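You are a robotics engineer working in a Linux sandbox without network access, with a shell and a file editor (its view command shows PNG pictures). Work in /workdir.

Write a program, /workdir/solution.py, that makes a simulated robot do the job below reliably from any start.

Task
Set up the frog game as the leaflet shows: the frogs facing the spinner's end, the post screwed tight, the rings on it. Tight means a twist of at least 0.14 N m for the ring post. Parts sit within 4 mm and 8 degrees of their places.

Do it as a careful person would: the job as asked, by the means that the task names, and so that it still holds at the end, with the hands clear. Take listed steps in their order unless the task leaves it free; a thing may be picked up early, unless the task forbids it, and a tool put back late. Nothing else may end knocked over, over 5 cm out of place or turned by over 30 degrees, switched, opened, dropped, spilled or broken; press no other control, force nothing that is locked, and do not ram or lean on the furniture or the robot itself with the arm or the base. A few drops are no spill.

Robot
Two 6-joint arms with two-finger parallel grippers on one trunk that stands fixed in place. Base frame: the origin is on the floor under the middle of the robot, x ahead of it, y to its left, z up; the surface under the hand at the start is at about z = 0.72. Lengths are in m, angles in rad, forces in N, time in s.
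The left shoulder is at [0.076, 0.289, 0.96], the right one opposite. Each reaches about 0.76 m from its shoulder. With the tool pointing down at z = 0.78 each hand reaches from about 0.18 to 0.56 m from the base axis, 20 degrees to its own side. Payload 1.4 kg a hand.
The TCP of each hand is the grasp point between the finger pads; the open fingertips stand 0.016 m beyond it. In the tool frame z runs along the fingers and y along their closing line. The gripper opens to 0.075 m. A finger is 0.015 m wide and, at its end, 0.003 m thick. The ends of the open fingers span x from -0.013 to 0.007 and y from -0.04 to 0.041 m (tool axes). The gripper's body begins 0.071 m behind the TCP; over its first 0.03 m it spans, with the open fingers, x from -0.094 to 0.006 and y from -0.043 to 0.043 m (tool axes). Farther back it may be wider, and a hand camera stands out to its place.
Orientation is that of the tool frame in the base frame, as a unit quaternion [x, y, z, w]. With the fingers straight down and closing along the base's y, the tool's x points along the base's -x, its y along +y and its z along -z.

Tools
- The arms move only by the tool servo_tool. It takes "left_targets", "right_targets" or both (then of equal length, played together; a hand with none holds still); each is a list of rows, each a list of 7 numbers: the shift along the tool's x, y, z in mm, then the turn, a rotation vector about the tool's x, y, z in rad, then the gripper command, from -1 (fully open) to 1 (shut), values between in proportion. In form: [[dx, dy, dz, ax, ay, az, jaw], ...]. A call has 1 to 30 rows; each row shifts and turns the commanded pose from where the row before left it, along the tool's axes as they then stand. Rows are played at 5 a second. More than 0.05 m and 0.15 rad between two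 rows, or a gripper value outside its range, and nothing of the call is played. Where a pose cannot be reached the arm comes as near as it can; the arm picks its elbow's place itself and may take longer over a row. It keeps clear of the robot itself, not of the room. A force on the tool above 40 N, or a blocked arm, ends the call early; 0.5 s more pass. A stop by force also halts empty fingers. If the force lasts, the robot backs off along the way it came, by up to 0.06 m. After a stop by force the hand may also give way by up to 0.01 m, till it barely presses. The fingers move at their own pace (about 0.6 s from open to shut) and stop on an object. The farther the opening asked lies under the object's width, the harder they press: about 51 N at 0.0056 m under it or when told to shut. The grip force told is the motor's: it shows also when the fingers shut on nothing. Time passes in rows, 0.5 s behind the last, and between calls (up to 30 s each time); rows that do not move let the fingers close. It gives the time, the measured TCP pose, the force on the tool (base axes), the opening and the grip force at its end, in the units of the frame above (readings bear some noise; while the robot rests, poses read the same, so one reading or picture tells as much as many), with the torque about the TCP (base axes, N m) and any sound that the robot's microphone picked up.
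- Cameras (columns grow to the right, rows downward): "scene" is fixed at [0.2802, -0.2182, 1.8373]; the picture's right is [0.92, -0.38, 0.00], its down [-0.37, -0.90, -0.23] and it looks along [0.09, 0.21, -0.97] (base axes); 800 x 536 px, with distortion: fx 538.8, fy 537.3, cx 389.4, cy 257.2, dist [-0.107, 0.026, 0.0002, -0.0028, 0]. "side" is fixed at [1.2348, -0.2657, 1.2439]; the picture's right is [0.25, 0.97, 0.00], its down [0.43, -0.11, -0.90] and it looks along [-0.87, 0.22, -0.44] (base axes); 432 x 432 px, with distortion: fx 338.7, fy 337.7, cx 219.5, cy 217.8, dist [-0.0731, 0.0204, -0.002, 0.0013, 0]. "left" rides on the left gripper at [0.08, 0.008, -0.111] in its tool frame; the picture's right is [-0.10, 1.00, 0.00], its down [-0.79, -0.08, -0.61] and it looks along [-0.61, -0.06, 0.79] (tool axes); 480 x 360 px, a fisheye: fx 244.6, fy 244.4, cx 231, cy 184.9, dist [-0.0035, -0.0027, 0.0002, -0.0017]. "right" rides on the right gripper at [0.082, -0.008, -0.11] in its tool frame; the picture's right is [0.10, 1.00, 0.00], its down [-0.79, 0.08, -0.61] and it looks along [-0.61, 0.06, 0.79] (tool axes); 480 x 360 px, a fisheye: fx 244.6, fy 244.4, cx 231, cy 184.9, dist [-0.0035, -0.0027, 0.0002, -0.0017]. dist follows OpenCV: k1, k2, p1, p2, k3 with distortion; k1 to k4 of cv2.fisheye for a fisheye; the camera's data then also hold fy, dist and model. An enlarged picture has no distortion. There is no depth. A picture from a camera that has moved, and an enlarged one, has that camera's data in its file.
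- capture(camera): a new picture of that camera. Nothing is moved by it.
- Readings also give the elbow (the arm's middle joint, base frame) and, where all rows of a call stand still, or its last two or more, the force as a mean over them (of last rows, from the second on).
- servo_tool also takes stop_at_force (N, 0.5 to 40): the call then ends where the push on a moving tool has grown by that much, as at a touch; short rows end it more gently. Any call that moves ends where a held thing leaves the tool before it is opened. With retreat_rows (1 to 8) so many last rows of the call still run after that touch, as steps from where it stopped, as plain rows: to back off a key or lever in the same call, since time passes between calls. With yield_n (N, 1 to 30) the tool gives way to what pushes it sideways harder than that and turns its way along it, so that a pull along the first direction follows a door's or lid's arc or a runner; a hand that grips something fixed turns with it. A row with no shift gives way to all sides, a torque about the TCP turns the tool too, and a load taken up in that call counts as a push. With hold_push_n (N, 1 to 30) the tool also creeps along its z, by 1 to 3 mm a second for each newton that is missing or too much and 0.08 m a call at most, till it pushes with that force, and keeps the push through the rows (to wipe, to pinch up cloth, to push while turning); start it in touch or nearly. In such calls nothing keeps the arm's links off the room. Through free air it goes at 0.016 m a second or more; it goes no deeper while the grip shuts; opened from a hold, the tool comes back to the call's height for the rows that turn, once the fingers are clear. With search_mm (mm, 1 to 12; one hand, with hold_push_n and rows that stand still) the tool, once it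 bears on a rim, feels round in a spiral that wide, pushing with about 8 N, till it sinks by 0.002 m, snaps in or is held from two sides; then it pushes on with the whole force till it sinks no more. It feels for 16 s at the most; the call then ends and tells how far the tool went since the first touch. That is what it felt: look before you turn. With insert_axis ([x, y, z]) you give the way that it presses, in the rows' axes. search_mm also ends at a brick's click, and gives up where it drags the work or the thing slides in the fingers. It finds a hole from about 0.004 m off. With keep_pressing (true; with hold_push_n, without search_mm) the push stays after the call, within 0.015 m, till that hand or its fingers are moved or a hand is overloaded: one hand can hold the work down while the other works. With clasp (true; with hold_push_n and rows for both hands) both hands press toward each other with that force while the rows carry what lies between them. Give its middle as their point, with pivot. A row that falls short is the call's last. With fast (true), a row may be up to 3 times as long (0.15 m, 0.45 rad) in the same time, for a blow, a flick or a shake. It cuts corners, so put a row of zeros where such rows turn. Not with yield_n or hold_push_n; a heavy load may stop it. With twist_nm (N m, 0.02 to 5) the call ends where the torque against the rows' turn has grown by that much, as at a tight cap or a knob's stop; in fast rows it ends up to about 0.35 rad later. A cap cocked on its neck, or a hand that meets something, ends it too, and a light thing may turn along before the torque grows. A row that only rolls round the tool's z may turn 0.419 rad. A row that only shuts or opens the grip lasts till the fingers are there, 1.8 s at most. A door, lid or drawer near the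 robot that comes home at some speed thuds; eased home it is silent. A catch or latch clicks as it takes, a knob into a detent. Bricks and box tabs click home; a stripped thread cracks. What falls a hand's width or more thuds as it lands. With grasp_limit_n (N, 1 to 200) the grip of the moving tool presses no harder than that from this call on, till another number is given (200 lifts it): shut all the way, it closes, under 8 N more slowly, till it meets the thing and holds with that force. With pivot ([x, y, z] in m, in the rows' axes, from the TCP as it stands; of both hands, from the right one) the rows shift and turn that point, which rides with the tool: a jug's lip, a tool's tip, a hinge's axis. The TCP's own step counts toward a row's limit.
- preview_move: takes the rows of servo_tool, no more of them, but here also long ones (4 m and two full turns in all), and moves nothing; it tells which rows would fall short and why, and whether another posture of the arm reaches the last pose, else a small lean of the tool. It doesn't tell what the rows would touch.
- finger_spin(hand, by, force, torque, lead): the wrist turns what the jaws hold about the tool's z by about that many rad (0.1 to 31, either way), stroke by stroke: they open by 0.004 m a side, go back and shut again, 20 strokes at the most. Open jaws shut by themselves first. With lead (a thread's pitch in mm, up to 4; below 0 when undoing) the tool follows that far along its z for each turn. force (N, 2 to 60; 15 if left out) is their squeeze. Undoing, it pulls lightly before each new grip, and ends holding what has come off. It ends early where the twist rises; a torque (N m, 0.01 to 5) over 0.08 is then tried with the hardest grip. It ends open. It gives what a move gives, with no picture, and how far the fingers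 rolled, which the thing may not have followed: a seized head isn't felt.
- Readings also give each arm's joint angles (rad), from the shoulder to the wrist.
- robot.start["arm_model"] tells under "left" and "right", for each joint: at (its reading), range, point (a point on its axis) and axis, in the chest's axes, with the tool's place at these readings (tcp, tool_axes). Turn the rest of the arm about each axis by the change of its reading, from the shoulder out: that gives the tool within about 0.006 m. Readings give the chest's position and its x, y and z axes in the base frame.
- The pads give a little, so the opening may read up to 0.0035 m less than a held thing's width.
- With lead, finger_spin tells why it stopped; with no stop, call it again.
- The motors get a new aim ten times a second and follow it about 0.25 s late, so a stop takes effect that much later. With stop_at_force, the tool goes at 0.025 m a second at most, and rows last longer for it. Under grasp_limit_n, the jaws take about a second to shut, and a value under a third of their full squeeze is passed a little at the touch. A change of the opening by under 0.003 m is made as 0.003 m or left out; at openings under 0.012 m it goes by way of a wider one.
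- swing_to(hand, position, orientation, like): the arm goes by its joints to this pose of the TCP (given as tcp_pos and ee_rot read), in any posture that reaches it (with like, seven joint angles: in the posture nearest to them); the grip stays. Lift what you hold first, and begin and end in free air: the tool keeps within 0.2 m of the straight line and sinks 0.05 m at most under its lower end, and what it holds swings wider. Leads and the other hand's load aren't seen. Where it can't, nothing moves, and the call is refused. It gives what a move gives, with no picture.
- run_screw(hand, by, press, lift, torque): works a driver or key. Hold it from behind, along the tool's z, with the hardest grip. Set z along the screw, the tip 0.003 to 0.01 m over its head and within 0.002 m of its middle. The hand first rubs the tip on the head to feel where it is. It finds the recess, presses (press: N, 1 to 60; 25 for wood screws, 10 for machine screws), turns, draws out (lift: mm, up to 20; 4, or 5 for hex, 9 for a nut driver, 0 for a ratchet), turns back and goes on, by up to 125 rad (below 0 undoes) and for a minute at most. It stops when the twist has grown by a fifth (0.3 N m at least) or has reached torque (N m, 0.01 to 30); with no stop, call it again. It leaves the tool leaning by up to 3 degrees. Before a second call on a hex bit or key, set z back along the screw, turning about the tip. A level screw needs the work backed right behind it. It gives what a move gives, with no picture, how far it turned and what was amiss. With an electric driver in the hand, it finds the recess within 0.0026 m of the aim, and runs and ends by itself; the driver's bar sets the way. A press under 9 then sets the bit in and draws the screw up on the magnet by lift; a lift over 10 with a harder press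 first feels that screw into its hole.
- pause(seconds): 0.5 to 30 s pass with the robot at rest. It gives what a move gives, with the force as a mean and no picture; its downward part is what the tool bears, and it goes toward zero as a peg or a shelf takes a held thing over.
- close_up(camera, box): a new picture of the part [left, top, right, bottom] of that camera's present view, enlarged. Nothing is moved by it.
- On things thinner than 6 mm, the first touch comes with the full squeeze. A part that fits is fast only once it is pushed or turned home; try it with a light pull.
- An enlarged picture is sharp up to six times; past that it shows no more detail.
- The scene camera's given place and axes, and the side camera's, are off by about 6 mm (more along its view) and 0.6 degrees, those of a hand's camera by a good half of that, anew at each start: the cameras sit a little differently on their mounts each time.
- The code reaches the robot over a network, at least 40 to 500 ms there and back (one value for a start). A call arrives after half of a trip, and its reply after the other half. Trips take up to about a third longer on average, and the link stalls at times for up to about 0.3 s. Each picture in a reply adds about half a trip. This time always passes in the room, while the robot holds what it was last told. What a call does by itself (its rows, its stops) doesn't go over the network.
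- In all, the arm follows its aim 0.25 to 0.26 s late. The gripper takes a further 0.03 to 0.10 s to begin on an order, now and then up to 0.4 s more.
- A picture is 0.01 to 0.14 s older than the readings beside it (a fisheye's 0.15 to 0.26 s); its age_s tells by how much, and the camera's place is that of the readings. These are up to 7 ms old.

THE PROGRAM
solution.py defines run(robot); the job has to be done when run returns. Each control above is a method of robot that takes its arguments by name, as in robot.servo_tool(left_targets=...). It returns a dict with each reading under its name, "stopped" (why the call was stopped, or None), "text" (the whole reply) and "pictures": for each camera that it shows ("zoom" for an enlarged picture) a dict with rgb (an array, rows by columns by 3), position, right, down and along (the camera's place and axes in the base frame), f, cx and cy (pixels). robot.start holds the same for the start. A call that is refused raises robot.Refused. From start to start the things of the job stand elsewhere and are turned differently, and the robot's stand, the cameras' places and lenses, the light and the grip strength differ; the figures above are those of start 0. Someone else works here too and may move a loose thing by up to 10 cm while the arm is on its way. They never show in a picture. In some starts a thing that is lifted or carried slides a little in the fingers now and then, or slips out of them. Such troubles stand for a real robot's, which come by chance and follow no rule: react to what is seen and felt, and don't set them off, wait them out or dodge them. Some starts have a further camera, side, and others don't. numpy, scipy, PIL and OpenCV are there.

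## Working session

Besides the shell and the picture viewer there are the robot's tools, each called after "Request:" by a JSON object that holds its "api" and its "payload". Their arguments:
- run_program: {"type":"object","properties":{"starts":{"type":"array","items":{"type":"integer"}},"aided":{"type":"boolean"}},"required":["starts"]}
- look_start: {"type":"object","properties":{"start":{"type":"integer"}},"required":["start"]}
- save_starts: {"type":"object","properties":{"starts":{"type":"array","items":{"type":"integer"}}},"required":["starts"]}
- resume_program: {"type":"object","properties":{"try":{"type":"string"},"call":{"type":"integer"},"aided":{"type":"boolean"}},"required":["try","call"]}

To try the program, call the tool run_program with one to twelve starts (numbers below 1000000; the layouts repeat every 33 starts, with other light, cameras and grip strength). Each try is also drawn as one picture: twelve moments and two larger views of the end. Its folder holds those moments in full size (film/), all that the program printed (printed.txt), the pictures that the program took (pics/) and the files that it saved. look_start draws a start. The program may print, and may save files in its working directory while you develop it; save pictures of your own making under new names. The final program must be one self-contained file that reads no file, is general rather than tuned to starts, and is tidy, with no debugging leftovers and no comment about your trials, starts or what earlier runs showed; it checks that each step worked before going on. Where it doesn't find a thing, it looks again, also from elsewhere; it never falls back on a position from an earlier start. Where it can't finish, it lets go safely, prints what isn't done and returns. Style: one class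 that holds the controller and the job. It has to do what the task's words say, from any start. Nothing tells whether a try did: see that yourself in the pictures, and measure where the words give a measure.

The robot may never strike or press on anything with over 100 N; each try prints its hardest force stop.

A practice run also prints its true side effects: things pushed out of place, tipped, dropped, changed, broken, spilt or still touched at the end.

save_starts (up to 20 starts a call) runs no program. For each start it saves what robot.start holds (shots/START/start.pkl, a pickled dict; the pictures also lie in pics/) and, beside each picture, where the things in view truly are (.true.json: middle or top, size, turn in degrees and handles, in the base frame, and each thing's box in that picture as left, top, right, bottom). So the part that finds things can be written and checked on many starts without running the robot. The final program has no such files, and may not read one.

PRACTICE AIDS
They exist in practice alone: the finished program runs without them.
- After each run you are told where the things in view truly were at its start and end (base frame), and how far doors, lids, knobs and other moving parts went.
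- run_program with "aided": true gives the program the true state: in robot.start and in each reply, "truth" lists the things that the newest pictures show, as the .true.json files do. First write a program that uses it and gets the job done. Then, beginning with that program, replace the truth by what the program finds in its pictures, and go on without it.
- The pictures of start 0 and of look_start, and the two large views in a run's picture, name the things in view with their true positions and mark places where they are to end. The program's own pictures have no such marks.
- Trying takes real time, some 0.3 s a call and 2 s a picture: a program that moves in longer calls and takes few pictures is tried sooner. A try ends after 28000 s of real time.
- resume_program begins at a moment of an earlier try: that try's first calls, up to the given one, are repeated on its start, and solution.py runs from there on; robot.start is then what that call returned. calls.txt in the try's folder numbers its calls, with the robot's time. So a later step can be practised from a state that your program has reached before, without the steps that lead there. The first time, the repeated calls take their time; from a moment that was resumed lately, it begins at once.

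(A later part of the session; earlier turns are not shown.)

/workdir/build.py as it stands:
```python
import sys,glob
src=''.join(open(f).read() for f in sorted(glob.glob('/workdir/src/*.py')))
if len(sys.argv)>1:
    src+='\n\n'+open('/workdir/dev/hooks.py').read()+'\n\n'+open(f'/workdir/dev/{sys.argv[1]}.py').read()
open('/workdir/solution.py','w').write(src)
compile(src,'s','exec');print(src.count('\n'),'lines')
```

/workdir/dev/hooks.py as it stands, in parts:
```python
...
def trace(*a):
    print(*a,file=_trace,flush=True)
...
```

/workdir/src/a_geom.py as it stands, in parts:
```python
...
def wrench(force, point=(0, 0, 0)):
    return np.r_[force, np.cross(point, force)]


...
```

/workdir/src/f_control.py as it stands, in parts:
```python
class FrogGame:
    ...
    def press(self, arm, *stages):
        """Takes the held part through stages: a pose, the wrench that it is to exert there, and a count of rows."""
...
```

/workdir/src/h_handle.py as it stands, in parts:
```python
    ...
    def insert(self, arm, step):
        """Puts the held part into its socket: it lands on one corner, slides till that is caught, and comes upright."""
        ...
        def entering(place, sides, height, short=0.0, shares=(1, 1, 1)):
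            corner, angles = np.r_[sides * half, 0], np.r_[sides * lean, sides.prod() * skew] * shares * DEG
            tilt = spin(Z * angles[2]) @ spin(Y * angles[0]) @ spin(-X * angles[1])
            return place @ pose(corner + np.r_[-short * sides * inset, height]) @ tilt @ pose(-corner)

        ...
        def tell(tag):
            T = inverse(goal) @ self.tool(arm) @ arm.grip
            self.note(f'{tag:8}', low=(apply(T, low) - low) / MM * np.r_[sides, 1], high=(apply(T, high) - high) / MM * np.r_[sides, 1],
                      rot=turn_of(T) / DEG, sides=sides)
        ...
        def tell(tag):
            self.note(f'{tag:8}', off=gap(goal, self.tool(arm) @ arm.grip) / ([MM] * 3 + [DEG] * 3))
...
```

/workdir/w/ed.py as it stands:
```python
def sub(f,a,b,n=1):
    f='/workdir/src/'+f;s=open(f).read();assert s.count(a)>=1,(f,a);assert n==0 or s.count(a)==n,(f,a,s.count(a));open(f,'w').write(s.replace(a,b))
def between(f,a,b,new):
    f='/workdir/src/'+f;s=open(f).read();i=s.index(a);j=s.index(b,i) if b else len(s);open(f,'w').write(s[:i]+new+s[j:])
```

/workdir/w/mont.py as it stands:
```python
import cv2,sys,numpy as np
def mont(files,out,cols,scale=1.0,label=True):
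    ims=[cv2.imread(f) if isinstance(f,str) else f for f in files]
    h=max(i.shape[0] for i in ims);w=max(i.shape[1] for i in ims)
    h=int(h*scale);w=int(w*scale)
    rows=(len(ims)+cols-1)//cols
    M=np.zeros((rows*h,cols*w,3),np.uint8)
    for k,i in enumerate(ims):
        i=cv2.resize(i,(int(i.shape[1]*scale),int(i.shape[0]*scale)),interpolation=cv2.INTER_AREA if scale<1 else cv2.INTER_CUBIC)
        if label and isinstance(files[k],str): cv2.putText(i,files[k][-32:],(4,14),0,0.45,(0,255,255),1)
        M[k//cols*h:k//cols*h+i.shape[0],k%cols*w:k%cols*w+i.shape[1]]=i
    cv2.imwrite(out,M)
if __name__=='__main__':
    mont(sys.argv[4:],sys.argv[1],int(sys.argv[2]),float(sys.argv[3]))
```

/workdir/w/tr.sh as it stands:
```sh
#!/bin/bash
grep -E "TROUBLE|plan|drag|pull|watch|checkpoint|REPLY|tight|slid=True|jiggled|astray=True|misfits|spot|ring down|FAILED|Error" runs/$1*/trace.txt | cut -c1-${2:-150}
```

View /workdir/runs/050_start13/film.png

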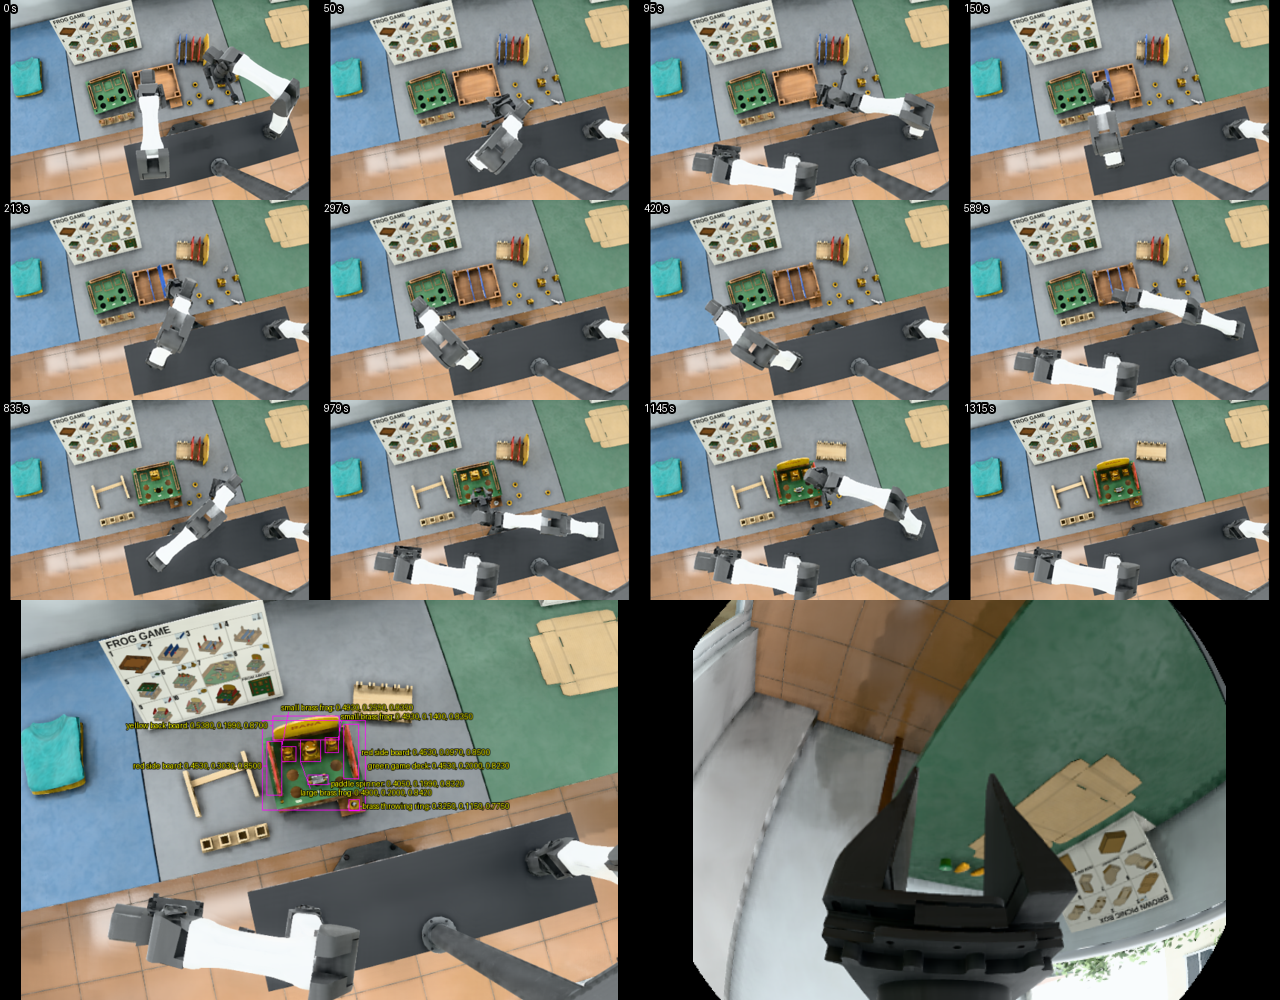

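```bash
cd /workdir && awk '/checkpoint 1 /,/checkpoint 4 /' runs/050*/trace.txt | grep -v "other\|at grip" | cut -c1-150;  awk '/^\[530 /,/^\[536 /' runs/050*/trace.txt | cut -c1-170|head -8; grep "stroke" runs/050*/trace.txt | cut -c1-60 | tr '\n' ';'
```

```text
== checkpoint 1 call 56 cpu 61
[56 162s] plan divider hand=left cost=2.37 rest=False tilt=42.0 rough=False
[58 170s] locate divider sup=1.00 n=241 sh=0.95 off=[ 1.16 -0.13  2.42 -1.05 -0.59  0.23]
[60 175s] edge-on sup=0.96 n=123 sh=1.00 off=[0.04 4.58 0.06 0.33 0.4  0.51]
[64 180s] shut width=4.9 force=54.4 miss=[ 0.86 -0.07 -0.1   0.15  0.34 -0.16]
[67 186s] held divider sup=0.97 n=38 sh=0.95 off=[-4.12  0.01  2.39  0.14  0.82  0.12] slid=False
[67 186s] locate tray sup=0.83 n=480 sh=0.52 off=[0.98 0.17 1.45 0.3  0.   0.06]
[69 189s] held divider sup=0.96 n=38 sh=0.95 off=[-4.21 -0.04  2.62  0.07  0.71  0.1 ] slid=False
[69 189s] locate tray sup=0.74 n=435 sh=0.48 off=[-0.04 -0.63  1.08  0.08 -0.16 -0.04]
[74 196s] over     low=[-5.42 -3.11 32.01] high=[-5.28 -5.48 38.67] rot=[-20.04  -1.95  -1.11] sides=[-1  1]
[75 197s] landed   low=[-9.52 -4.61 28.62] high=[-9.22 -6.81 38.81] rot=[-20.45  -3.05  -1.26] sides=[-1  1]
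[76 200s] corner   low=[-2.39 -1.22 26.22] high=[-2.1  -5.88 35.45] rot=[-20.14  -2.62  -1.97] sides=[-1  1]
[77 201s] level    low=[-1.71 -1.07 27.1 ] high=[-1.6  -6.38 30.4 ] rot=[-20.67  -0.72  -1.84] sides=[-1  1]
[78 203s] edge     low=[-3.01 -0.79 25.88] high=[-2.96 -3.57 28.97] rot=[-20.31  -0.81  -1.04] sides=[-1  1]
[79 205s] upright  low=[-1.75 -1.52 24.1 ] high=[-1.74 -2.36 25.63] rot=[-0.17 -0.48 -0.26] sides=[-1  1]
[83 210s] held divider sup=0.88 n=50 sh=0.96 off=[ 0.62  0.16 -1.08  0.33 -0.11  0.23] slid=False
[83 210s] locate tray sup=0.81 n=403 sh=0.44 off=[-1.23  0.75  0.83  0.2   0.05  0.11]
[85 214s] over     low=[-3.95 -2.7  30.92] high=[-3.85 -5.02 36.36] rot=[20.16 -1.57  1.02] sides=[-1 -1]
[86 216s] landed   low=[-4.01 -3.32 27.11] high=[-3.9  -6.23 32.7 ] rot=[20.08 -1.58  1.21] sides=[-1 -1]
[87 218s] corner   low=[ 2.7  -1.38 22.76] high=[ 2.77 -3.85 27.24] rot=[20.49 -1.26  1.02] sides=[-1 -1]
[88 220s] level    low=[ 2.94 -2.19 22.16] high=[ 2.96 -4.63 20.76] rot=[20.85  0.57  0.68] sides=[-1 -1]
[89 222s] edge     low=[ 2.15 -0.45 22.69] high=[ 2.17 -0.17 19.93] rot=[20.14  0.85 -0.24] sides=[-1 -1]
[90 224s] upright  low=[ 2.64  1.51 20.37] high=[ 2.65  2.62 17.98] rot=[-0.31  0.76 -0.35] sides=[-1 -1]
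[91 226s] home     low=[ 1.82 -0.69  0.29] high=[ 1.84 -0.12 -2.2 ] rot=[-0.    0.79 -0.18] sides=[-1 -1]
[95 232s] locate tray sup=0.91 n=187 sh=0.21 off=[ 2.23 -0.85  0.02 -0.03 -0.04 -0.08]
[95 232s] inspect sup=0.98 n=230 sh=0.91 off=[-0.85  0.17  0.1  -0.53 -0.32  0.2 ]
== checkpoint 2 call 95 cpu 70
[95 232s] plan leg hand=left cost=1.1 rest=False tilt=18.0 rough=False
[97 240s] locate leg sup=0.96 n=156 sh=0.81 off=[-2.22 -3.47 -1.14 -0.79 -0.21  0.59]
[100 245s] shut width=17.2 force=54.3 miss=[ 0.42  0.38 -0.34  0.08  0.07 -0.09]
[103 251s] held leg sup=0.78 n=147 sh=0.78 off=[ 0.45 -0.5   0.48 -0.53 -0.15  0.01] slid=False
[103 251s] locate tray sup=0.89 n=224 sh=0.25 off=[-0.34  1.13 -0.64 -0.27 -0.   -0.54]
[104 253s] over     low=[-3.56 -3.16 30.47] high=[-3.34 -3.2  33.26] rot=[ 7.56 -8.89  0.72] sides=[-1 -1]
[105 255s] landed   low=[-3.78 -4.05 26.44] high=[-3.57 -4.08 29.2 ] rot=[ 8.   -8.81  0.71] sides=[-1 -1]
[106 257s] corner   low=[ 3.18 -0.76 25.33] high=[ 3.4  -0.74 28.09] rot=[ 8.47 -8.8   0.59] sides=[-1 -1]
[107 259s] level    low=[ 2.79 -1.04 25.89] high=[ 2.79 -1.1  25.79] rot=[8.6  0.31 0.15] sides=[-1 -1]
[108 261s] edge     low=[ 0.77 -0.24 25.96] high=[ 0.77 -0.22 25.91] rot=[ 8.19  0.13 -0.08] sides=[-1 -1]
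[109 263s] upright  low=[ 0.76 -0.15 27.75] high=[ 0.76 -0.11 27.68] rot=[-0.04  0.23 -0.13] sides=[-1 -1]
[113 268s] held leg sup=0.84 n=147 sh=0.78 off=[ 0.35 -0.14  0.21 -0.51 -0.05 -0.07] slid=False
[113 268s] locate tray sup=0.88 n=224 sh=0.25 off=[-0.34 -0.55 -0.73 -0.26  0.02  0.17]
[114 270s] over     low=[-4.25 -3.72 30.53] high=[-4.03 -3.68 33.34] rot=[ 7.83 -8.95  0.5 ] sides=[-1 -1]
[115 271s] landed   low=[-4.22 -4.03 26.18] high=[-4. -4. 29.] rot=[ 7.94 -9.01  0.52] sides=[-1 -1]
[116 274s] corner   low=[ 1.92  0.9  22.76] high=[ 2.13  0.93 25.49] rot=[ 8.26 -8.71  0.53] sides=[-1 -1]
[117 275s] level    low=[ 2.64  0.16 21.77] high=[ 2.64  0.2  21.71] rot=[ 8.37  0.21 -0.13] sides=[-1 -1]
[118 277s] edge     low=[-0.08  0.65 19.5 ] high=[-0.08  0.68 19.48] rot=[ 7.79  0.05 -0.13] sides=[-1 -1]
[119 279s] upright  low=[-0.02  1.5  16.66] high=[-0.02  1.54 16.6 ] rot=[-0.47  0.17 -0.14] sides=[-1 -1]
[120 281s] home     low=[-0.69  0.79 -0.08] high=[-0.69  0.82 -0.07] rot=[-0.12 -0.04 -0.09] sides=[-1 -1]
[123 284s] locate tray sup=0.95 n=129 sh=0.14 off=[ 0.04  0.66 -0.42 -0.13  0.21  0.29]
[123 284s] inspect sup=0.96 n=145 sh=0.75 off=[ 0.36 -0.15 -0.79 -0.05  0.    0.02]
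== checkpoint 3 call 123 cpu 75
[123 284s] plan leg hand=left cost=1.38 rest=False tilt=26.0 rough=False
[125 291s] locate leg sup=0.97 n=163 sh=0.85 off=[-0.44  0.36 -0.85 -0.54 -0.35 -0.66]
[131 299s] shut width=17.2 force=53.9 miss=[ 0.43 -0.37 -0.84  0.09 -0.25  0.18]
[134 306s] held leg sup=0.81 n=144 sh=0.77 off=[-0.01 -0.67  0.59 -0.6   0.3   0.02] slid=False
[134 306s] locate tray sup=0.90 n=209 sh=0.24 off=[ 1.67  3.85 -0.99 -0.28 -0.01  0.17]
[136 308s] held leg sup=0.84 n=144 sh=0.77 off=[ 0.03 -0.84  0.81 -0.61  0.28  0.04] slid=False
[136 308s] locate tray sup=0.90 n=203 sh=0.23 off=[ 0.21 -0.78 -1.37 -0.35  0.02 -0.07]
[137 310s] over     low=[-4.24 -4.52 29.97] high=[-4.01 -4.51 32.82] rot=[ 7.96 -9.11  0.59] sides=[-1 -1]
[138 311s] landed   low=[-3.75 -5.56 28.01] high=[-3.52 -5.58 30.88] rot=[ 8.15 -9.14  0.7 ] sides=[-1 -1]
[139 314s] corner   low=[ 2.11 -3.25 27.11] high=[ 2.34 -3.22 29.92] rot=[ 8.85 -8.99  0.61] sides=[-1 -1]
[140 315s] level    low=[ 3.11 -2.66 27.18] high=[ 3.11 -2.75 27.11] rot=[8.82 0.26 0.26] sides=[-1 -1]
[141 317s] edge     low=[ 0.83 -1.72 27.46] high=[ 0.83 -1.74 27.4 ] rot=[8.37 0.19 0.06] sides=[-1 -1]
[142 319s] upright  low=[ 1.54 -2.   28.65] high=[ 1.54 -2.05 28.63] rot=[0.57 0.08 0.16] sides=[-1 -1]
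[146 324s] held leg sup=0.83 n=142 sh=0.76 off=[ 0.15 -0.08  0.42 -0.58  0.2   0.01] slid=False
[146 324s] locate tray sup=0.88 n=216 sh=0.24 off=[-0.93  0.27 -1.44 -0.35 -0.03 -0.19]
[151 331s] over     low=[-4.88 -3.58 30.92] high=[-4.65 -3.53 33.79] rot=[ 7.95  9.17 -0.47] sides=[ 1 -1]
[152 332s] landed   low=[-5.77 -3.21 27.12] high=[-5.53 -3.17 30.04] rot=[ 7.83  9.31 -0.51] sides=[ 1 -1]
[153 335s] corner   low=[ 3.04 -0.21 26.58] high=[ 3.26 -0.13 29.38] rot=[ 8.53  8.95 -0.43] sides=[ 1 -1]
[154 337s] level    low=[ 2.67 -0.71 27.57] high=[ 2.67 -0.65 27.44] rot=[ 8.53 -0.41  0.23] sides=[ 1 -1]
[155 338s] edge     low=[-0.36 -0.44 26.62] high=[-0.36 -0.37 26.59] rot=[ 8.22 -0.1   0.25] sides=[ 1 -1]
[156 340s] upright  low=[-0.16 -0.52 28.92] high=[-0.16 -0.53 28.83] rot=[ 0.38 -0.29 -0.01] sides=[ 1 -1]
[160 345s] held leg sup=0.87 n=144 sh=0.77 off=[-0.01 -0.68  0.42 -0.61  0.3   0.03] slid=False
[160 345s] locate tray sup=0.85 n=208 sh=0.23 off=[ 1.07 -3.07  0.16 -0.02 -0.13  0.22]
[162 352s] locate tray sup=0.86 n=265 sh=0.27 off=[ 0.39 -5.78  0.04 -0.04 -0.03  0.09]
[162 352s] watch sup=0.77 n=153 sh=0.61 off=[-0.25 -0.26  0.11  1.11  0.19  0.87]
[166 363s] over     low=[-4.61 -3.5  30.09] high=[-4.39 -3.55 32.89] rot=[-8.02 -8.91 -0.8 ] sides=[-1  1]
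[167 364s] landed   low=[-3.89 -4.06 24.83] high=[-3.67 -4.02 27.69] rot=[-7.84 -9.12 -0.51] sides=[-1  1]
[168 366s] corner   low=[ 2.07  0.16 20.55] high=[ 2.28  0.24 23.28] rot=[-8.19 -8.74 -0.38] sides=[-1  1]
[169 368s] level    low=[ 2.59  0.15 18.58] high=[ 2.59  0.19 18.46] rot=[-8.61  0.36  0.15] sides=[-1  1]
[170 370s] edge     low=[ 1.56  0.87 18.46] high=[ 1.56  0.94 18.37] rot=[-8.12  0.28  0.24] sides=[-1  1]
[171 372s] upright  low=[ 0.56 -0.33 14.41] high=[ 0.56 -0.26 14.4 ] rot=[-0.53  0.03  0.23] sides=[-1  1]
[172 374s] home     low=[ 0.52 -1.15 -0.81] high=[ 0.52 -1.09 -0.77] rot=[-0.2  -0.14  0.18] sides=[-1  1]
[175 377s] locate tray sup=0.94 n=120 sh=0.14 off=[-0.87  0.87  0.95  0.12 -0.08  0.02]
[175 377s] inspect sup=0.95 n=143 sh=0.75 off=[-0.25 -0.14 -0.72  0.02  0.19 -0.02]
== checkpoint 4 call 175 cpu 86
[530 1153s] locate deck sup=0.84 n=384 sh=0.27 off=[-0.48 -1.04  0.53 -0.1   0.03  0.25]
[530 1153s] inspect sup=0.99 n=142 sh=0.68 off=[-0.16 -0.28  0.15 -0.27 -0.04 -0.23]
[530 1153s]   other sup=0.99 n=142 sh=0.68 off=[-0.28 -0.59  0.2  -0.58  0.23 -0.14] z=[0.19 0.54 0.21] astray=False
== checkpoint 15 call 530 cpu 218
[530 1153s] plan ring hand=right cost=0.95 rest=False tilt=8.0 rough=False
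[532 1165s] locate ring sup=0.00 n=148 sh=1.00 off=[0. 0. 0. 0. 0. 0.]
[532 1165s] TROUBLE the ring is not seen where it was 
[535 1170s] locate ring sup=0.00 n=137 sh=1.00 off=[0. 0. 0. 0. 0. 0.]
[246 539s] stroke total=1.2 M=0.09 first=-0.1 last=1.2;[250 548s] stroke total=2.5 M=0.05 first=-0.1 last=1.2;[254 556s] stroke total=3.8 M=0.08 first=-0.1 last=1.2;[258 564s] stroke total=5.1 M=0.1 first=-0.1 last=1.2;[262 572s] stroke total=6.4 M=0.07 first=-0.1 last=1.2;[266 581s] stroke total=7.7 M=0.1 first=-0.1 last=1.2;[270 589s] stroke total=9.0 M=0.06 first=-0.1 last=1.2;[274 597s] stroke total=10.3 M=0.08 first=-0.1 last=1.2;[278 605s] stroke total=11.6 M=0.08 first=-0.1 last=1.2;[282 614s] stroke total=12.9 M=0.08 first=-0.1 last=1.2;[286 622s] stroke total=14.2 M=0.06 first=-0.1 last=1.2;[290 630s] stroke total=15.5 M=0.07 first=-0.1 last=1.2;[294 639s] stroke total=16.8 M=0.07 first=-0.1 last=1.2;[298 647s] stroke total=18.1 M=0.09 first=-0.1 last=1.2;[302 655s] stroke total=19.4 M=0.26 first=-0.1 last=1.2;[306 663s] stroke total=20.7 M=0.32 first=-0.1 last=1.2;
```

```bash
cd /workdir && cat > /tmp/e.py <<'E'
import sys;sys.path.insert(0,'w')
from ed import *
between('h_handle.py','''        self.press(arm, (entering(goal, sides, rim, -0.3)''','''        self.press(arm, (entering(goal, sides, rim, 0, (0, 1, 0))''','''        inward = 3 * along + 0.8 * across if kind.face.any() else 2.5 * (along + across)
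        self.press(arm, (entering(goal, sides, rim, -0.3), wrench(0.3 * inward - 1.6 * Z, low), 4),
                   (entering(goal, sides, rim, -0.5), wrench(inward - 1.8 * Z, low), 4))
        tell('corner')
        self.press(arm, (entering(goal, sides, rim, -0.5, (0, 1, 1)), wrench(0.8 * inward, low) + wrench(-2.8 * Z, edge), 5))
        tell('level')
''')
E
python3 /tmp/e.py; sed -n '/tell(.over.)/,/tell(.upright/p' src/h_handle.py | head -16; python3 build.py p3
```

```text
        tell('over')
        self.press(arm, (entering(goal, sides, rim, 1), np.zeros(6), 4))
        tell('landed')
        inward = 3 * along + 0.8 * across if kind.face.any() else 2.5 * (along + across)
        self.press(arm, (entering(goal, sides, rim, -0.3), wrench(0.3 * inward - 1.6 * Z, low), 4),
                   (entering(goal, sides, rim, -0.5), wrench(inward - 1.8 * Z, low), 4))
        tell('corner')
        self.press(arm, (entering(goal, sides, rim, -0.5, (0, 1, 1)), wrench(0.8 * inward, low) + wrench(-2.8 * Z, edge), 5))
        tell('level')
        self.press(arm, (entering(goal, sides, rim, 0, (0, 1, 0)), wrench(0.5 * along + 2 * across - 2.5 * Z, edge), 5))
        tell('edge')
        self.press(arm, (entering(goal, sides, rim, 0, 0), wrench(0.3 * along + across - 2.5 * Z, edge), 6))
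        tell('upright')
        tell('over')
        self.press(arm, (goal @ shift(z=mouth - 0.005), np.zeros(6), 4), (goal @ shift(z=mouth / 3), wrench(-force / 2 * Z), 3))
        tell('landed')
2400 lines
```

Request:
{"api": "run_program", "payload": {"starts": [14]}}

```text
start 14: the program ran to its end; ended at 1338 s after 647 calls; force stops 0; side effects: none; picture: runs/051_start14/film.png
truly, at the start (base frame, m): green game deck middle [0.616, 0.357, 0.76], turned -88.0 degrees; blue lane divider middle [0.673, -0.121, 0.748], turned 7.0 degrees; red side board middle [0.682, -0.196, 0.763], turned 7.0 degrees; blue lane divider middle [0.677, -0.159, 0.748], turned 7.0 degrees; red side board middle [0.687, -0.234, 0.763], turned 7.0 degrees; yellow back board middle [0.691, -0.272, 0.783], turned 7.0 degrees; game leg middle [0.451, 0.379, 0.77], turned -102.0 degrees; game leg middle [0.441, 0.328, 0.77], turned -102.0 degrees; game leg middle [0.43, 0.277, 0.77], turned -102.0 degrees; game leg middle [0.42, 0.226, 0.77], turned -102.0 degrees; large brass frog middle [0.454, -0.137, 0.749], turned 89.0 degrees; small brass frog middle [0.557, -0.407, 0.742], turned 150.0 degrees; small brass frog middle [0.392, -0.373, 0.742], turned 19.0 degrees; paddle spinner middle [0.456, -0.273, 0.73], turned 9.0 degrees; brass throwing ring middle [0.533, -0.17, 0.724], turned -101.0 degrees; brass throwing ring middle [0.379, -0.122, 0.724], turned -160.0 degrees
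truly, at the end (base frame, m): green game deck middle [0.524, 0.03, 0.823], turned -94.0 degrees; blue lane divider middle [0.522, -0.001, 0.752], turned -4.0 degrees; red side board middle [0.517, -0.073, 0.85], turned -4.0 degrees; blue lane divider middle [0.527, 0.063, 0.752], turned -4.0 degrees; red side board middle [0.531, 0.133, 0.85], turned -4.0 degrees; yellow back board middle [0.609, 0.025, 0.87], turned 86.0 degrees; game leg middle [0.449, 0.139, 0.775], turned -94.0 degrees; game leg middle [0.435, -0.066, 0.775], turned -94.0 degrees; game leg middle [0.615, 0.128, 0.775], turned -94.0 degrees; game leg middle [0.601, -0.078, 0.775], turned 176.0 degrees; large brass frog middle [0.561, 0.027, 0.842], turned -94.0 degrees; small brass frog middle [0.569, 0.087, 0.835], turned -94.0 degrees; small brass frog middle [0.56, -0.033, 0.835], turned -95.0 degrees; paddle spinner middle [0.477, 0.032, 0.832], turned 85.0 degrees; brass throwing ring middle [0.392, -0.046, 0.775], turned -118.0 degrees; brass throwing ring middle [0.391, -0.045, 0.748], turned 52.0 degrees
DONE
```

```bash
cd /workdir; w/tr.sh 051 | grep -vE "checkpoint|spot|drag pull|ring down"; cat > w/tries.sh <<'E'
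#!/bin/bash
awk '/\] over /{n++} /== checkpoint/{printf "%s:%d ",$3,n;n=0} END{print ""}' runs/$1*/trace.txt
E
chmod +x w/tries.sh; w/tries.sh 051
```

```text
[21 70s] misfits m=[0.63 0.98 0.6  0.62 0.54] off=[-10.54   5.32   1.99 -23.    -0.54   0.74] base=[13.12 -4.32  0.11  4.24 -6.79  0.  ]
[33 102s] misfits m=[1.22 1.   1.47 0.73 1.37] off=[-20.03   1.75   0.76 -20.59  11.67  13.51] base=[ -3.36 -14.06   2.26  -5.65   1.95   0.  ]
[33 102s] pull hand=right point=[116. -48.  26.] way=[-34.64 -20.     0.  ] cost=1.91
[53 139s] dragged moved=[ 19.91 -29.32   0.     0.     0.    -2.46]
[53 139s] pull hand=right point=[116. -48.  26.] way=[-8.66  5.    0.  ] cost=1.38
[67 165s] dragged moved=[ 19.28 -31.91   0.     0.     0.    -3.98]
[67 165s] plan divider hand=right cost=2.5 rest=False tilt=42.0 rough=False
[92 216s] plan divider hand=right cost=2.33 rest=False tilt=42.0 rough=False
[117 262s] plan leg hand=left cost=2.17 rest=False tilt=34.0 rough=False
[127 284s] held leg sup=0.85 n=138 sh=0.78 off=[-0.21 -0.13  0.12 -2.01  0.58 -0.01] slid=True
[129 290s] watch sup=0.82 n=127 sh=0.51 off=[-0.36  1.66 -2.64  2.11  0.13  1.36]
[144 317s] plan leg hand=right cost=3.09 rest=False tilt=50.0 rough=False
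[180 385s] watch sup=0.00 n=0 sh=0.00 off=[ 0.   15.17  2.27 16.   -0.    0.01]
[193 413s] watch sup=0.38 n=32 sh=0.13 off=[ 0.43 34.77 -7.01  9.91 -0.33  0.27]
[206 436s] plan leg hand=left cost=1.82 rest=False tilt=26.0 rough=False
[225 476s] plan leg hand=left cost=0.98 rest=False tilt=18.0 rough=False
[244 509s] plan post hand=right cost=9.45 rest=True tilt=7.5 rough=False
[257 539s] plan post hand=right cost=5.71 rest=True tilt=47.5 rough=False
[273 571s] plan post hand=right cost=0.97 rest=False tilt=0.0 rough=False
[341 730s] tighten angle=0.02 M=0.3 w=22.4
[343 734s] plan deck hand=left cost=1.8 rest=False tilt=26.0 rough=False
[363 771s] plan large frog hand=right cost=8.2 rest=True tilt=34.0 rough=False
[377 810s] plan large frog hand=right cost=2.51 rest=False tilt=50.0 rough=False
[397 847s] plan small frog hand=right cost=8.21 rest=True tilt=10.0 rough=False
[410 880s] plan small frog hand=left cost=3.56 rest=False tilt=50.0 rough=False
[432 923s] plan small frog hand=right cost=6.34 rest=True tilt=6.0 rough=False
[446 958s] plan small frog hand=right cost=2.75 rest=False tilt=42.0 rough=False
[467 999s] plan spinner hand=right cost=2.39 rest=False tilt=30.0 rough=False
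[489 1034s] plan back board hand=right cost=4.83 rest=False tilt=74.0 rough=False
[513 1085s] plan side board hand=right cost=3.73 rest=False tilt=58.0 rough=False
[537 1136s] plan side board hand=right cost=2.16 rest=False tilt=42.0 rough=False
[559 1180s] plan ring hand=right cost=1.54 rest=False tilt=8.0 rough=False
[579 1221s]   other sup=0.94 n=81 sh=0.55 off=[ 2.03  3.75 10.69  2.47 -2.07 15.25] z=[ 7.39  6.2  11.48] astray=True
[581 1225s] plan ring hand=right cost=1.56 rest=False tilt=8.0 rough=False
[602 1259s] plan ring hand=right cost=1.63 rest=False tilt=8.0 rough=False
[623 1292s] plan ring hand=right cost=1.71 rest=False tilt=43.0 rough=False
-1:0 0:0 1:1 2:1 3:1 4:4 5:1 6:1 7:1 8:1 9:1 10:1 11:1 12:1 13:1 14:1 15:1 16:1 17:1 18:1 19:1 
```

View /workdir/runs/051_start14/film.png

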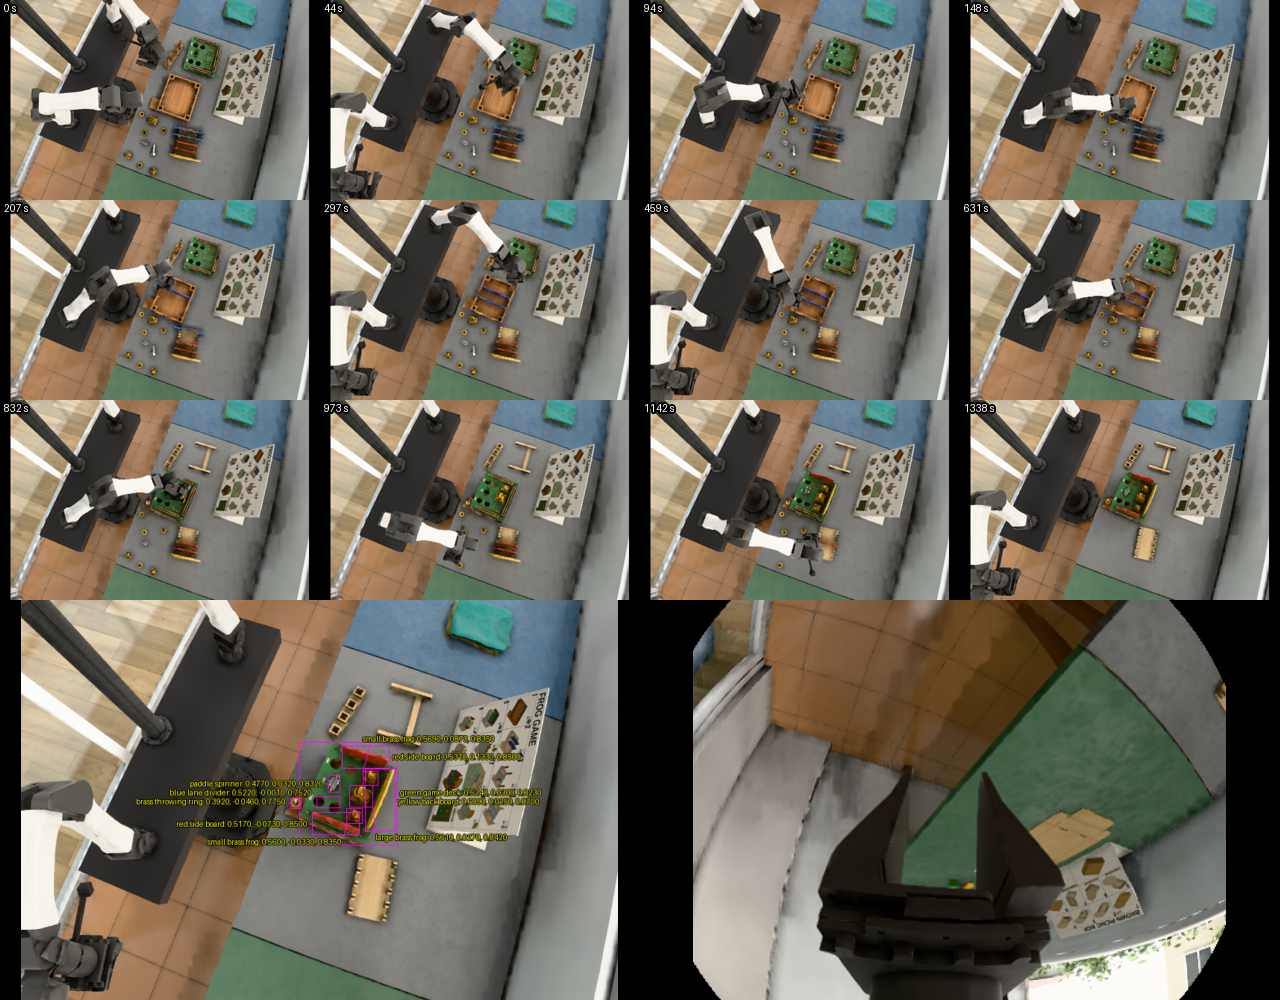

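```bash
cd /workdir && awk '/checkpoint 2 /,/checkpoint 5 /' runs/051*/trace.txt | grep -v "other\|at grip" | cut -c1-130; cd runs/051*/;  python3 ../../w/mont.py /tmp/m.png 4 0.55 $(ls v01[5-9]*.jpg | head -8)
```

```text
== checkpoint 2 call 117 cpu 90
[117 262s] plan leg hand=left cost=2.17 rest=False tilt=34.0 rough=False
[120 273s] locate leg sup=0.95 n=160 sh=0.85 off=[-1.95  0.01 -0.88 -0.65  0.39 -0.29]
[124 278s] shut width=17.1 force=53.0 miss=[-1.08 -0.18 -0.2  -0.06 -0.21 -0.12]
[127 284s] held leg sup=0.85 n=138 sh=0.78 off=[-0.21 -0.13  0.12 -2.01  0.58 -0.01] slid=True
[127 284s] locate tray sup=0.87 n=209 sh=0.23 off=[-2.19  2.7  -1.21 -0.25  0.04  0.74]
[129 290s] locate tray sup=0.85 n=202 sh=0.25 off=[-0.46 -3.69 -0.23 -0.02  0.06  0.04]
[129 290s] watch sup=0.82 n=127 sh=0.51 off=[-0.36  1.66 -2.64  2.11  0.13  1.36]
[135 303s] over     low=[-2.84 -4.27 31.41] high=[-2.62 -4.35 34.21] rot=[ 7.97 -8.89  0.87] sides=[-1 -1]
[136 304s] landed   low=[-3.39 -3.51 25.29] high=[-3.18 -3.48 28.07] rot=[ 7.74 -8.85  0.5 ] sides=[-1 -1]
[137 307s] corner   low=[ 2.58  0.88 20.35] high=[ 2.79  0.84 23.07] rot=[ 8.03 -8.65  0.73] sides=[-1 -1]
[138 308s] level    low=[ 3.1   0.86 20.38] high=[ 3.1   0.74 20.42] rot=[ 7.97 -0.1   0.38] sides=[-1 -1]
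[139 310s] edge     low=[ 1.03  0.57 19.15] high=[ 1.03  0.49 19.12] rot=[7.52 0.1  0.26] sides=[-1 -1]
[140 312s] upright  low=[ 2.11  2.04 15.92] high=[ 2.11  1.95 15.85] rot=[-0.42  0.23  0.32] sides=[-1 -1]
[141 314s] home     low=[ 0.62  1.67 -1.53] high=[ 0.62  1.63 -1.59] rot=[-0.43  0.2   0.12] sides=[-1 -1]
[144 317s] locate tray sup=0.91 n=132 sh=0.15 off=[-1.17 -2.12  0.88  0.05  0.18 -0.2 ]
[144 317s] inspect sup=0.93 n=144 sh=0.76 off=[-0.36 -0.14 -0.66 -0.17  0.25 -0.24]
== checkpoint 3 call 144 cpu 97
[144 317s] plan leg hand=right cost=3.09 rest=False tilt=50.0 rough=False
[147 330s] locate leg sup=0.90 n=160 sh=0.86 off=[-1.49 -0.1   1.85  0.16 -0.22 -0.56]
[151 336s] shut width=17.1 force=53.2 miss=[ 0.14 -1.11 -0.09 -0.04 -0.1   0.03]
[154 343s] held leg sup=1.00 n=124 sh=0.82 off=[-0.28  0.6   0.92  0.3   0.24 -0.04] slid=False
[154 343s] locate tray sup=0.91 n=193 sh=0.22 off=[ 2.38  2.33 -1.27 -0.34 -0.14 -0.69]
[155 345s] over     low=[-3.17 -5.09 31.24] high=[-2.96 -5.06 33.98] rot=[ 7.89  8.76 -0.52] sides=[ 1 -1]
[156 346s] landed   low=[-4.78 -6.67 28.53] high=[-4.55 -6.63 31.4 ] rot=[ 8.61  9.16 -0.57] sides=[ 1 -1]
[157 348s] corner   low=[ 1.52 -1.5  26.08] high=[ 1.75 -1.5  28.92] rot=[ 8.57  9.07 -0.7 ] sides=[ 1 -1]
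[158 350s] level    low=[ 1.74  0.61 26.79] high=[ 1.74  0.53 26.87] rot=[ 8.6   0.24 -0.28] sides=[ 1 -1]
[159 352s] edge     low=[-0.09  1.41 26.56] high=[-0.09  1.36 26.5 ] rot=[ 8.03 -0.17 -0.16] sides=[ 1 -1]
[160 354s] upright  low=[ 0.48  0.89 27.92] high=[ 0.48  0.86 27.8 ] rot=[ 0.19 -0.38 -0.07] sides=[ 1 -1]
[164 359s] held leg sup=0.98 n=124 sh=0.82 off=[-0.1   0.7   0.84  0.4   0.09 -0.01] slid=False
[164 359s] locate tray sup=0.93 n=203 sh=0.23 off=[-0.67 -1.29 -2.4  -0.46 -0.2  -0.15]
[169 365s] over     low=[-3.47 -4.49 28.3 ] high=[-3.25 -4.43 31.1 ] rot=[-8.04  8.96  0.46] sides=[1 1]
[170 366s] landed   low=[-4.03 -2.62 27.62] high=[-3.8  -2.62 30.51] rot=[-7.59  9.21  0.63] sides=[1 1]
[171 369s] corner   low=[-1.76 -1.73 26.66] high=[-1.52 -1.83 29.56] rot=[-8.67  9.21  1.02] sides=[1 1]
[172 370s] level    low=[ 0.99 -1.81 27.88] high=[ 0.99 -1.96 27.73] rot=[-8.59 -0.5   0.43] sides=[1 1]
[173 372s] edge     low=[ 0.08 -1.8  28.76] high=[ 0.08 -1.86 28.65] rot=[-8.01 -0.38  0.19] sides=[1 1]
[174 374s] upright  low=[ 0.9  -1.14 29.07] high=[ 0.9  -1.2  28.95] rot=[-0.09 -0.39  0.19] sides=[1 1]
[178 379s] held leg sup=1.00 n=124 sh=0.82 off=[-0.08  0.64  0.87  0.32  0.03  0.01] slid=False
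[178 379s] locate tray sup=0.93 n=200 sh=0.23 off=[ 0.8   1.55 -1.2  -0.3  -0.15  0.  ]
[180 385s] locate tray sup=0.90 n=139 sh=0.16 off=[-0.96 -5.58  0.07  0.04 -0.07  0.4 ]
[180 385s] watch sup=0.00 n=0 sh=0.00 off=[ 0.   15.17  2.27 16.   -0.    0.01]
[182 392s] over     low=[-4.55 -4.53 31.87] high=[-4.34 -4.55 34.67] rot=[ 8.11 -8.92  0.7 ] sides=[-1 -1]
[183 394s] landed   low=[-2.17 -6.7  28.52] high=[-1.98 -6.66 31.17] rot=[ 8.68 -8.44  0.54] sides=[-1 -1]
[184 396s] corner   low=[ 3.87 -1.45 27.41] high=[ 4.06 -1.44 30.02] rot=[ 8.85 -8.33  0.62] sides=[-1 -1]
[185 398s] level    low=[ 3.29  0.08 27.31] high=[ 3.29  0.02 27.22] rot=[8.3  0.3  0.17] sides=[-1 -1]
[186 399s] edge     low=[ 1.43 -0.36 26.67] high=[ 1.43 -0.4  26.62] rot=[8.5  0.18 0.11] sides=[-1 -1]
[187 401s] upright  low=[ 2.02  0.04 27.78] high=[ 2.02 -0.04 27.82] rot=[ 0.37 -0.12  0.26] sides=[-1 -1]
[191 406s] held leg sup=0.97 n=124 sh=0.82 off=[-0.05  0.54  0.84  0.27 -0.01 -0.03] slid=False
[191 406s] locate tray sup=0.92 n=199 sh=0.22 off=[-0.09 -1.89 -2.14 -0.49 -0.15  0.1 ]
[193 413s] locate tray sup=0.93 n=210 sh=0.23 off=[-1.25 -3.54  0.07  0.14 -0.19  0.24]
[193 413s] watch sup=0.38 n=32 sh=0.13 off=[ 0.43 34.77 -7.01  9.91 -0.33  0.27]
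[197 422s] over     low=[-4.75 -4.05 31.14] high=[-4.52 -4.   34.02] rot=[-8.   -9.22 -0.5 ] sides=[-1  1]
[198 424s] landed   low=[-3.37 -3.17 27.82] high=[-3.15 -3.15 30.63] rot=[-7.84 -8.99 -0.55] sides=[-1  1]
[199 426s] corner   low=[ 1.87 -4.16 21.67] high=[ 2.12 -3.94 24.66] rot=[-9.18 -9.63 -0.06] sides=[-1  1]
[200 428s] level    low=[ 1.99 -4.17 20.75] high=[ 1.99 -4.07 20.87] rot=[-9.38 -0.38  0.28] sides=[-1  1]
[201 430s] edge     low=[ 0.15 -3.6  21.02] high=[ 0.15 -3.54 21.13] rot=[-8.87 -0.37  0.17] sides=[-1  1]
[202 432s] upright  low=[ 0.74 -3.66 14.34] high=[ 0.74 -3.56 14.33] rot=[-1.35  0.04  0.31] sides=[-1  1]
[203 433s] home     low=[-0.33 -3.11  1.91] high=[-0.33 -3.04  1.97] rot=[-0.7  -0.19  0.22] sides=[-1  1]
[206 436s] locate tray sup=0.94 n=126 sh=0.14 off=[-0.03 -2.32  0.91 -0.02 -0.32 -0.02]
[206 436s] inspect sup=0.86 n=140 sh=0.76 off=[ 0.23  0.94 -0.58 -0.98 -0.16  0.06]
== checkpoint 4 call 206 cpu 107
[206 436s] plan leg hand=left cost=1.82 rest=False tilt=26.0 rough=False
[209 448s] locate leg sup=0.95 n=160 sh=0.85 off=[ 0.99 -0.82 -1.19 -0.36  0.6   1.26]
[212 452s] shut width=17.1 force=52.5 miss=[ 1.49  0.71  0.18 -0.01  0.15  0.16]
[215 459s] held leg sup=0.85 n=142 sh=0.76 off=[ 0.64 -0.63  0.09 -0.24 -0.31  0.  ] slid=False
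[215 459s] locate tray sup=0.86 n=489 sh=0.54 off=[-3.09 -3.49  0.4   0.05 -0.04  0.9 ]
[216 462s] over     low=[-3.88 -4.27 31.51] high=[-3.67 -4.21 34.26] rot=[ 7.91 -8.79  0.41] sides=[-1 -1]
[217 463s] landed   low=[-3.92 -4.73 24.94] high=[-3.72 -4.7  27.66] rot=[ 7.87 -8.67  0.49] sides=[-1 -1]
[218 466s] corner   low=[ 1.85  1.82 20.99] high=[ 2.07  1.91 23.81] rot=[ 7.64 -9.    0.32] sides=[-1 -1]
[219 467s] level    low=[ 1.92  1.81 21.54] high=[ 1.92  1.85 21.64] rot=[ 7.64 -0.33 -0.09] sides=[-1 -1]
[220 469s] edge     low=[-0.68  1.56 19.9 ] high=[-0.68  1.63 19.94] rot=[ 7.33 -0.16 -0.22] sides=[-1 -1]
[221 471s] upright  low=[ 0.42  1.41 18.91] high=[ 0.42  1.45 18.89] rot=[-0.41  0.06 -0.13] sides=[-1 -1]
[222 472s] home     low=[-0.24  1.48 -1.27] high=[-0.24  1.43 -1.21] rot=[-0.67 -0.19  0.16] sides=[-1 -1]
[225 476s] locate tray sup=0.92 n=153 sh=0.17 off=[ 0.5  -0.3   0.22  0.01 -0.12 -0.18]
[225 476s] inspect sup=0.91 n=146 sh=0.76 off=[ 0.04  0.35 -0.49 -0.09 -0.04  0.15]
== checkpoint 5 call 225 cpu 112
```

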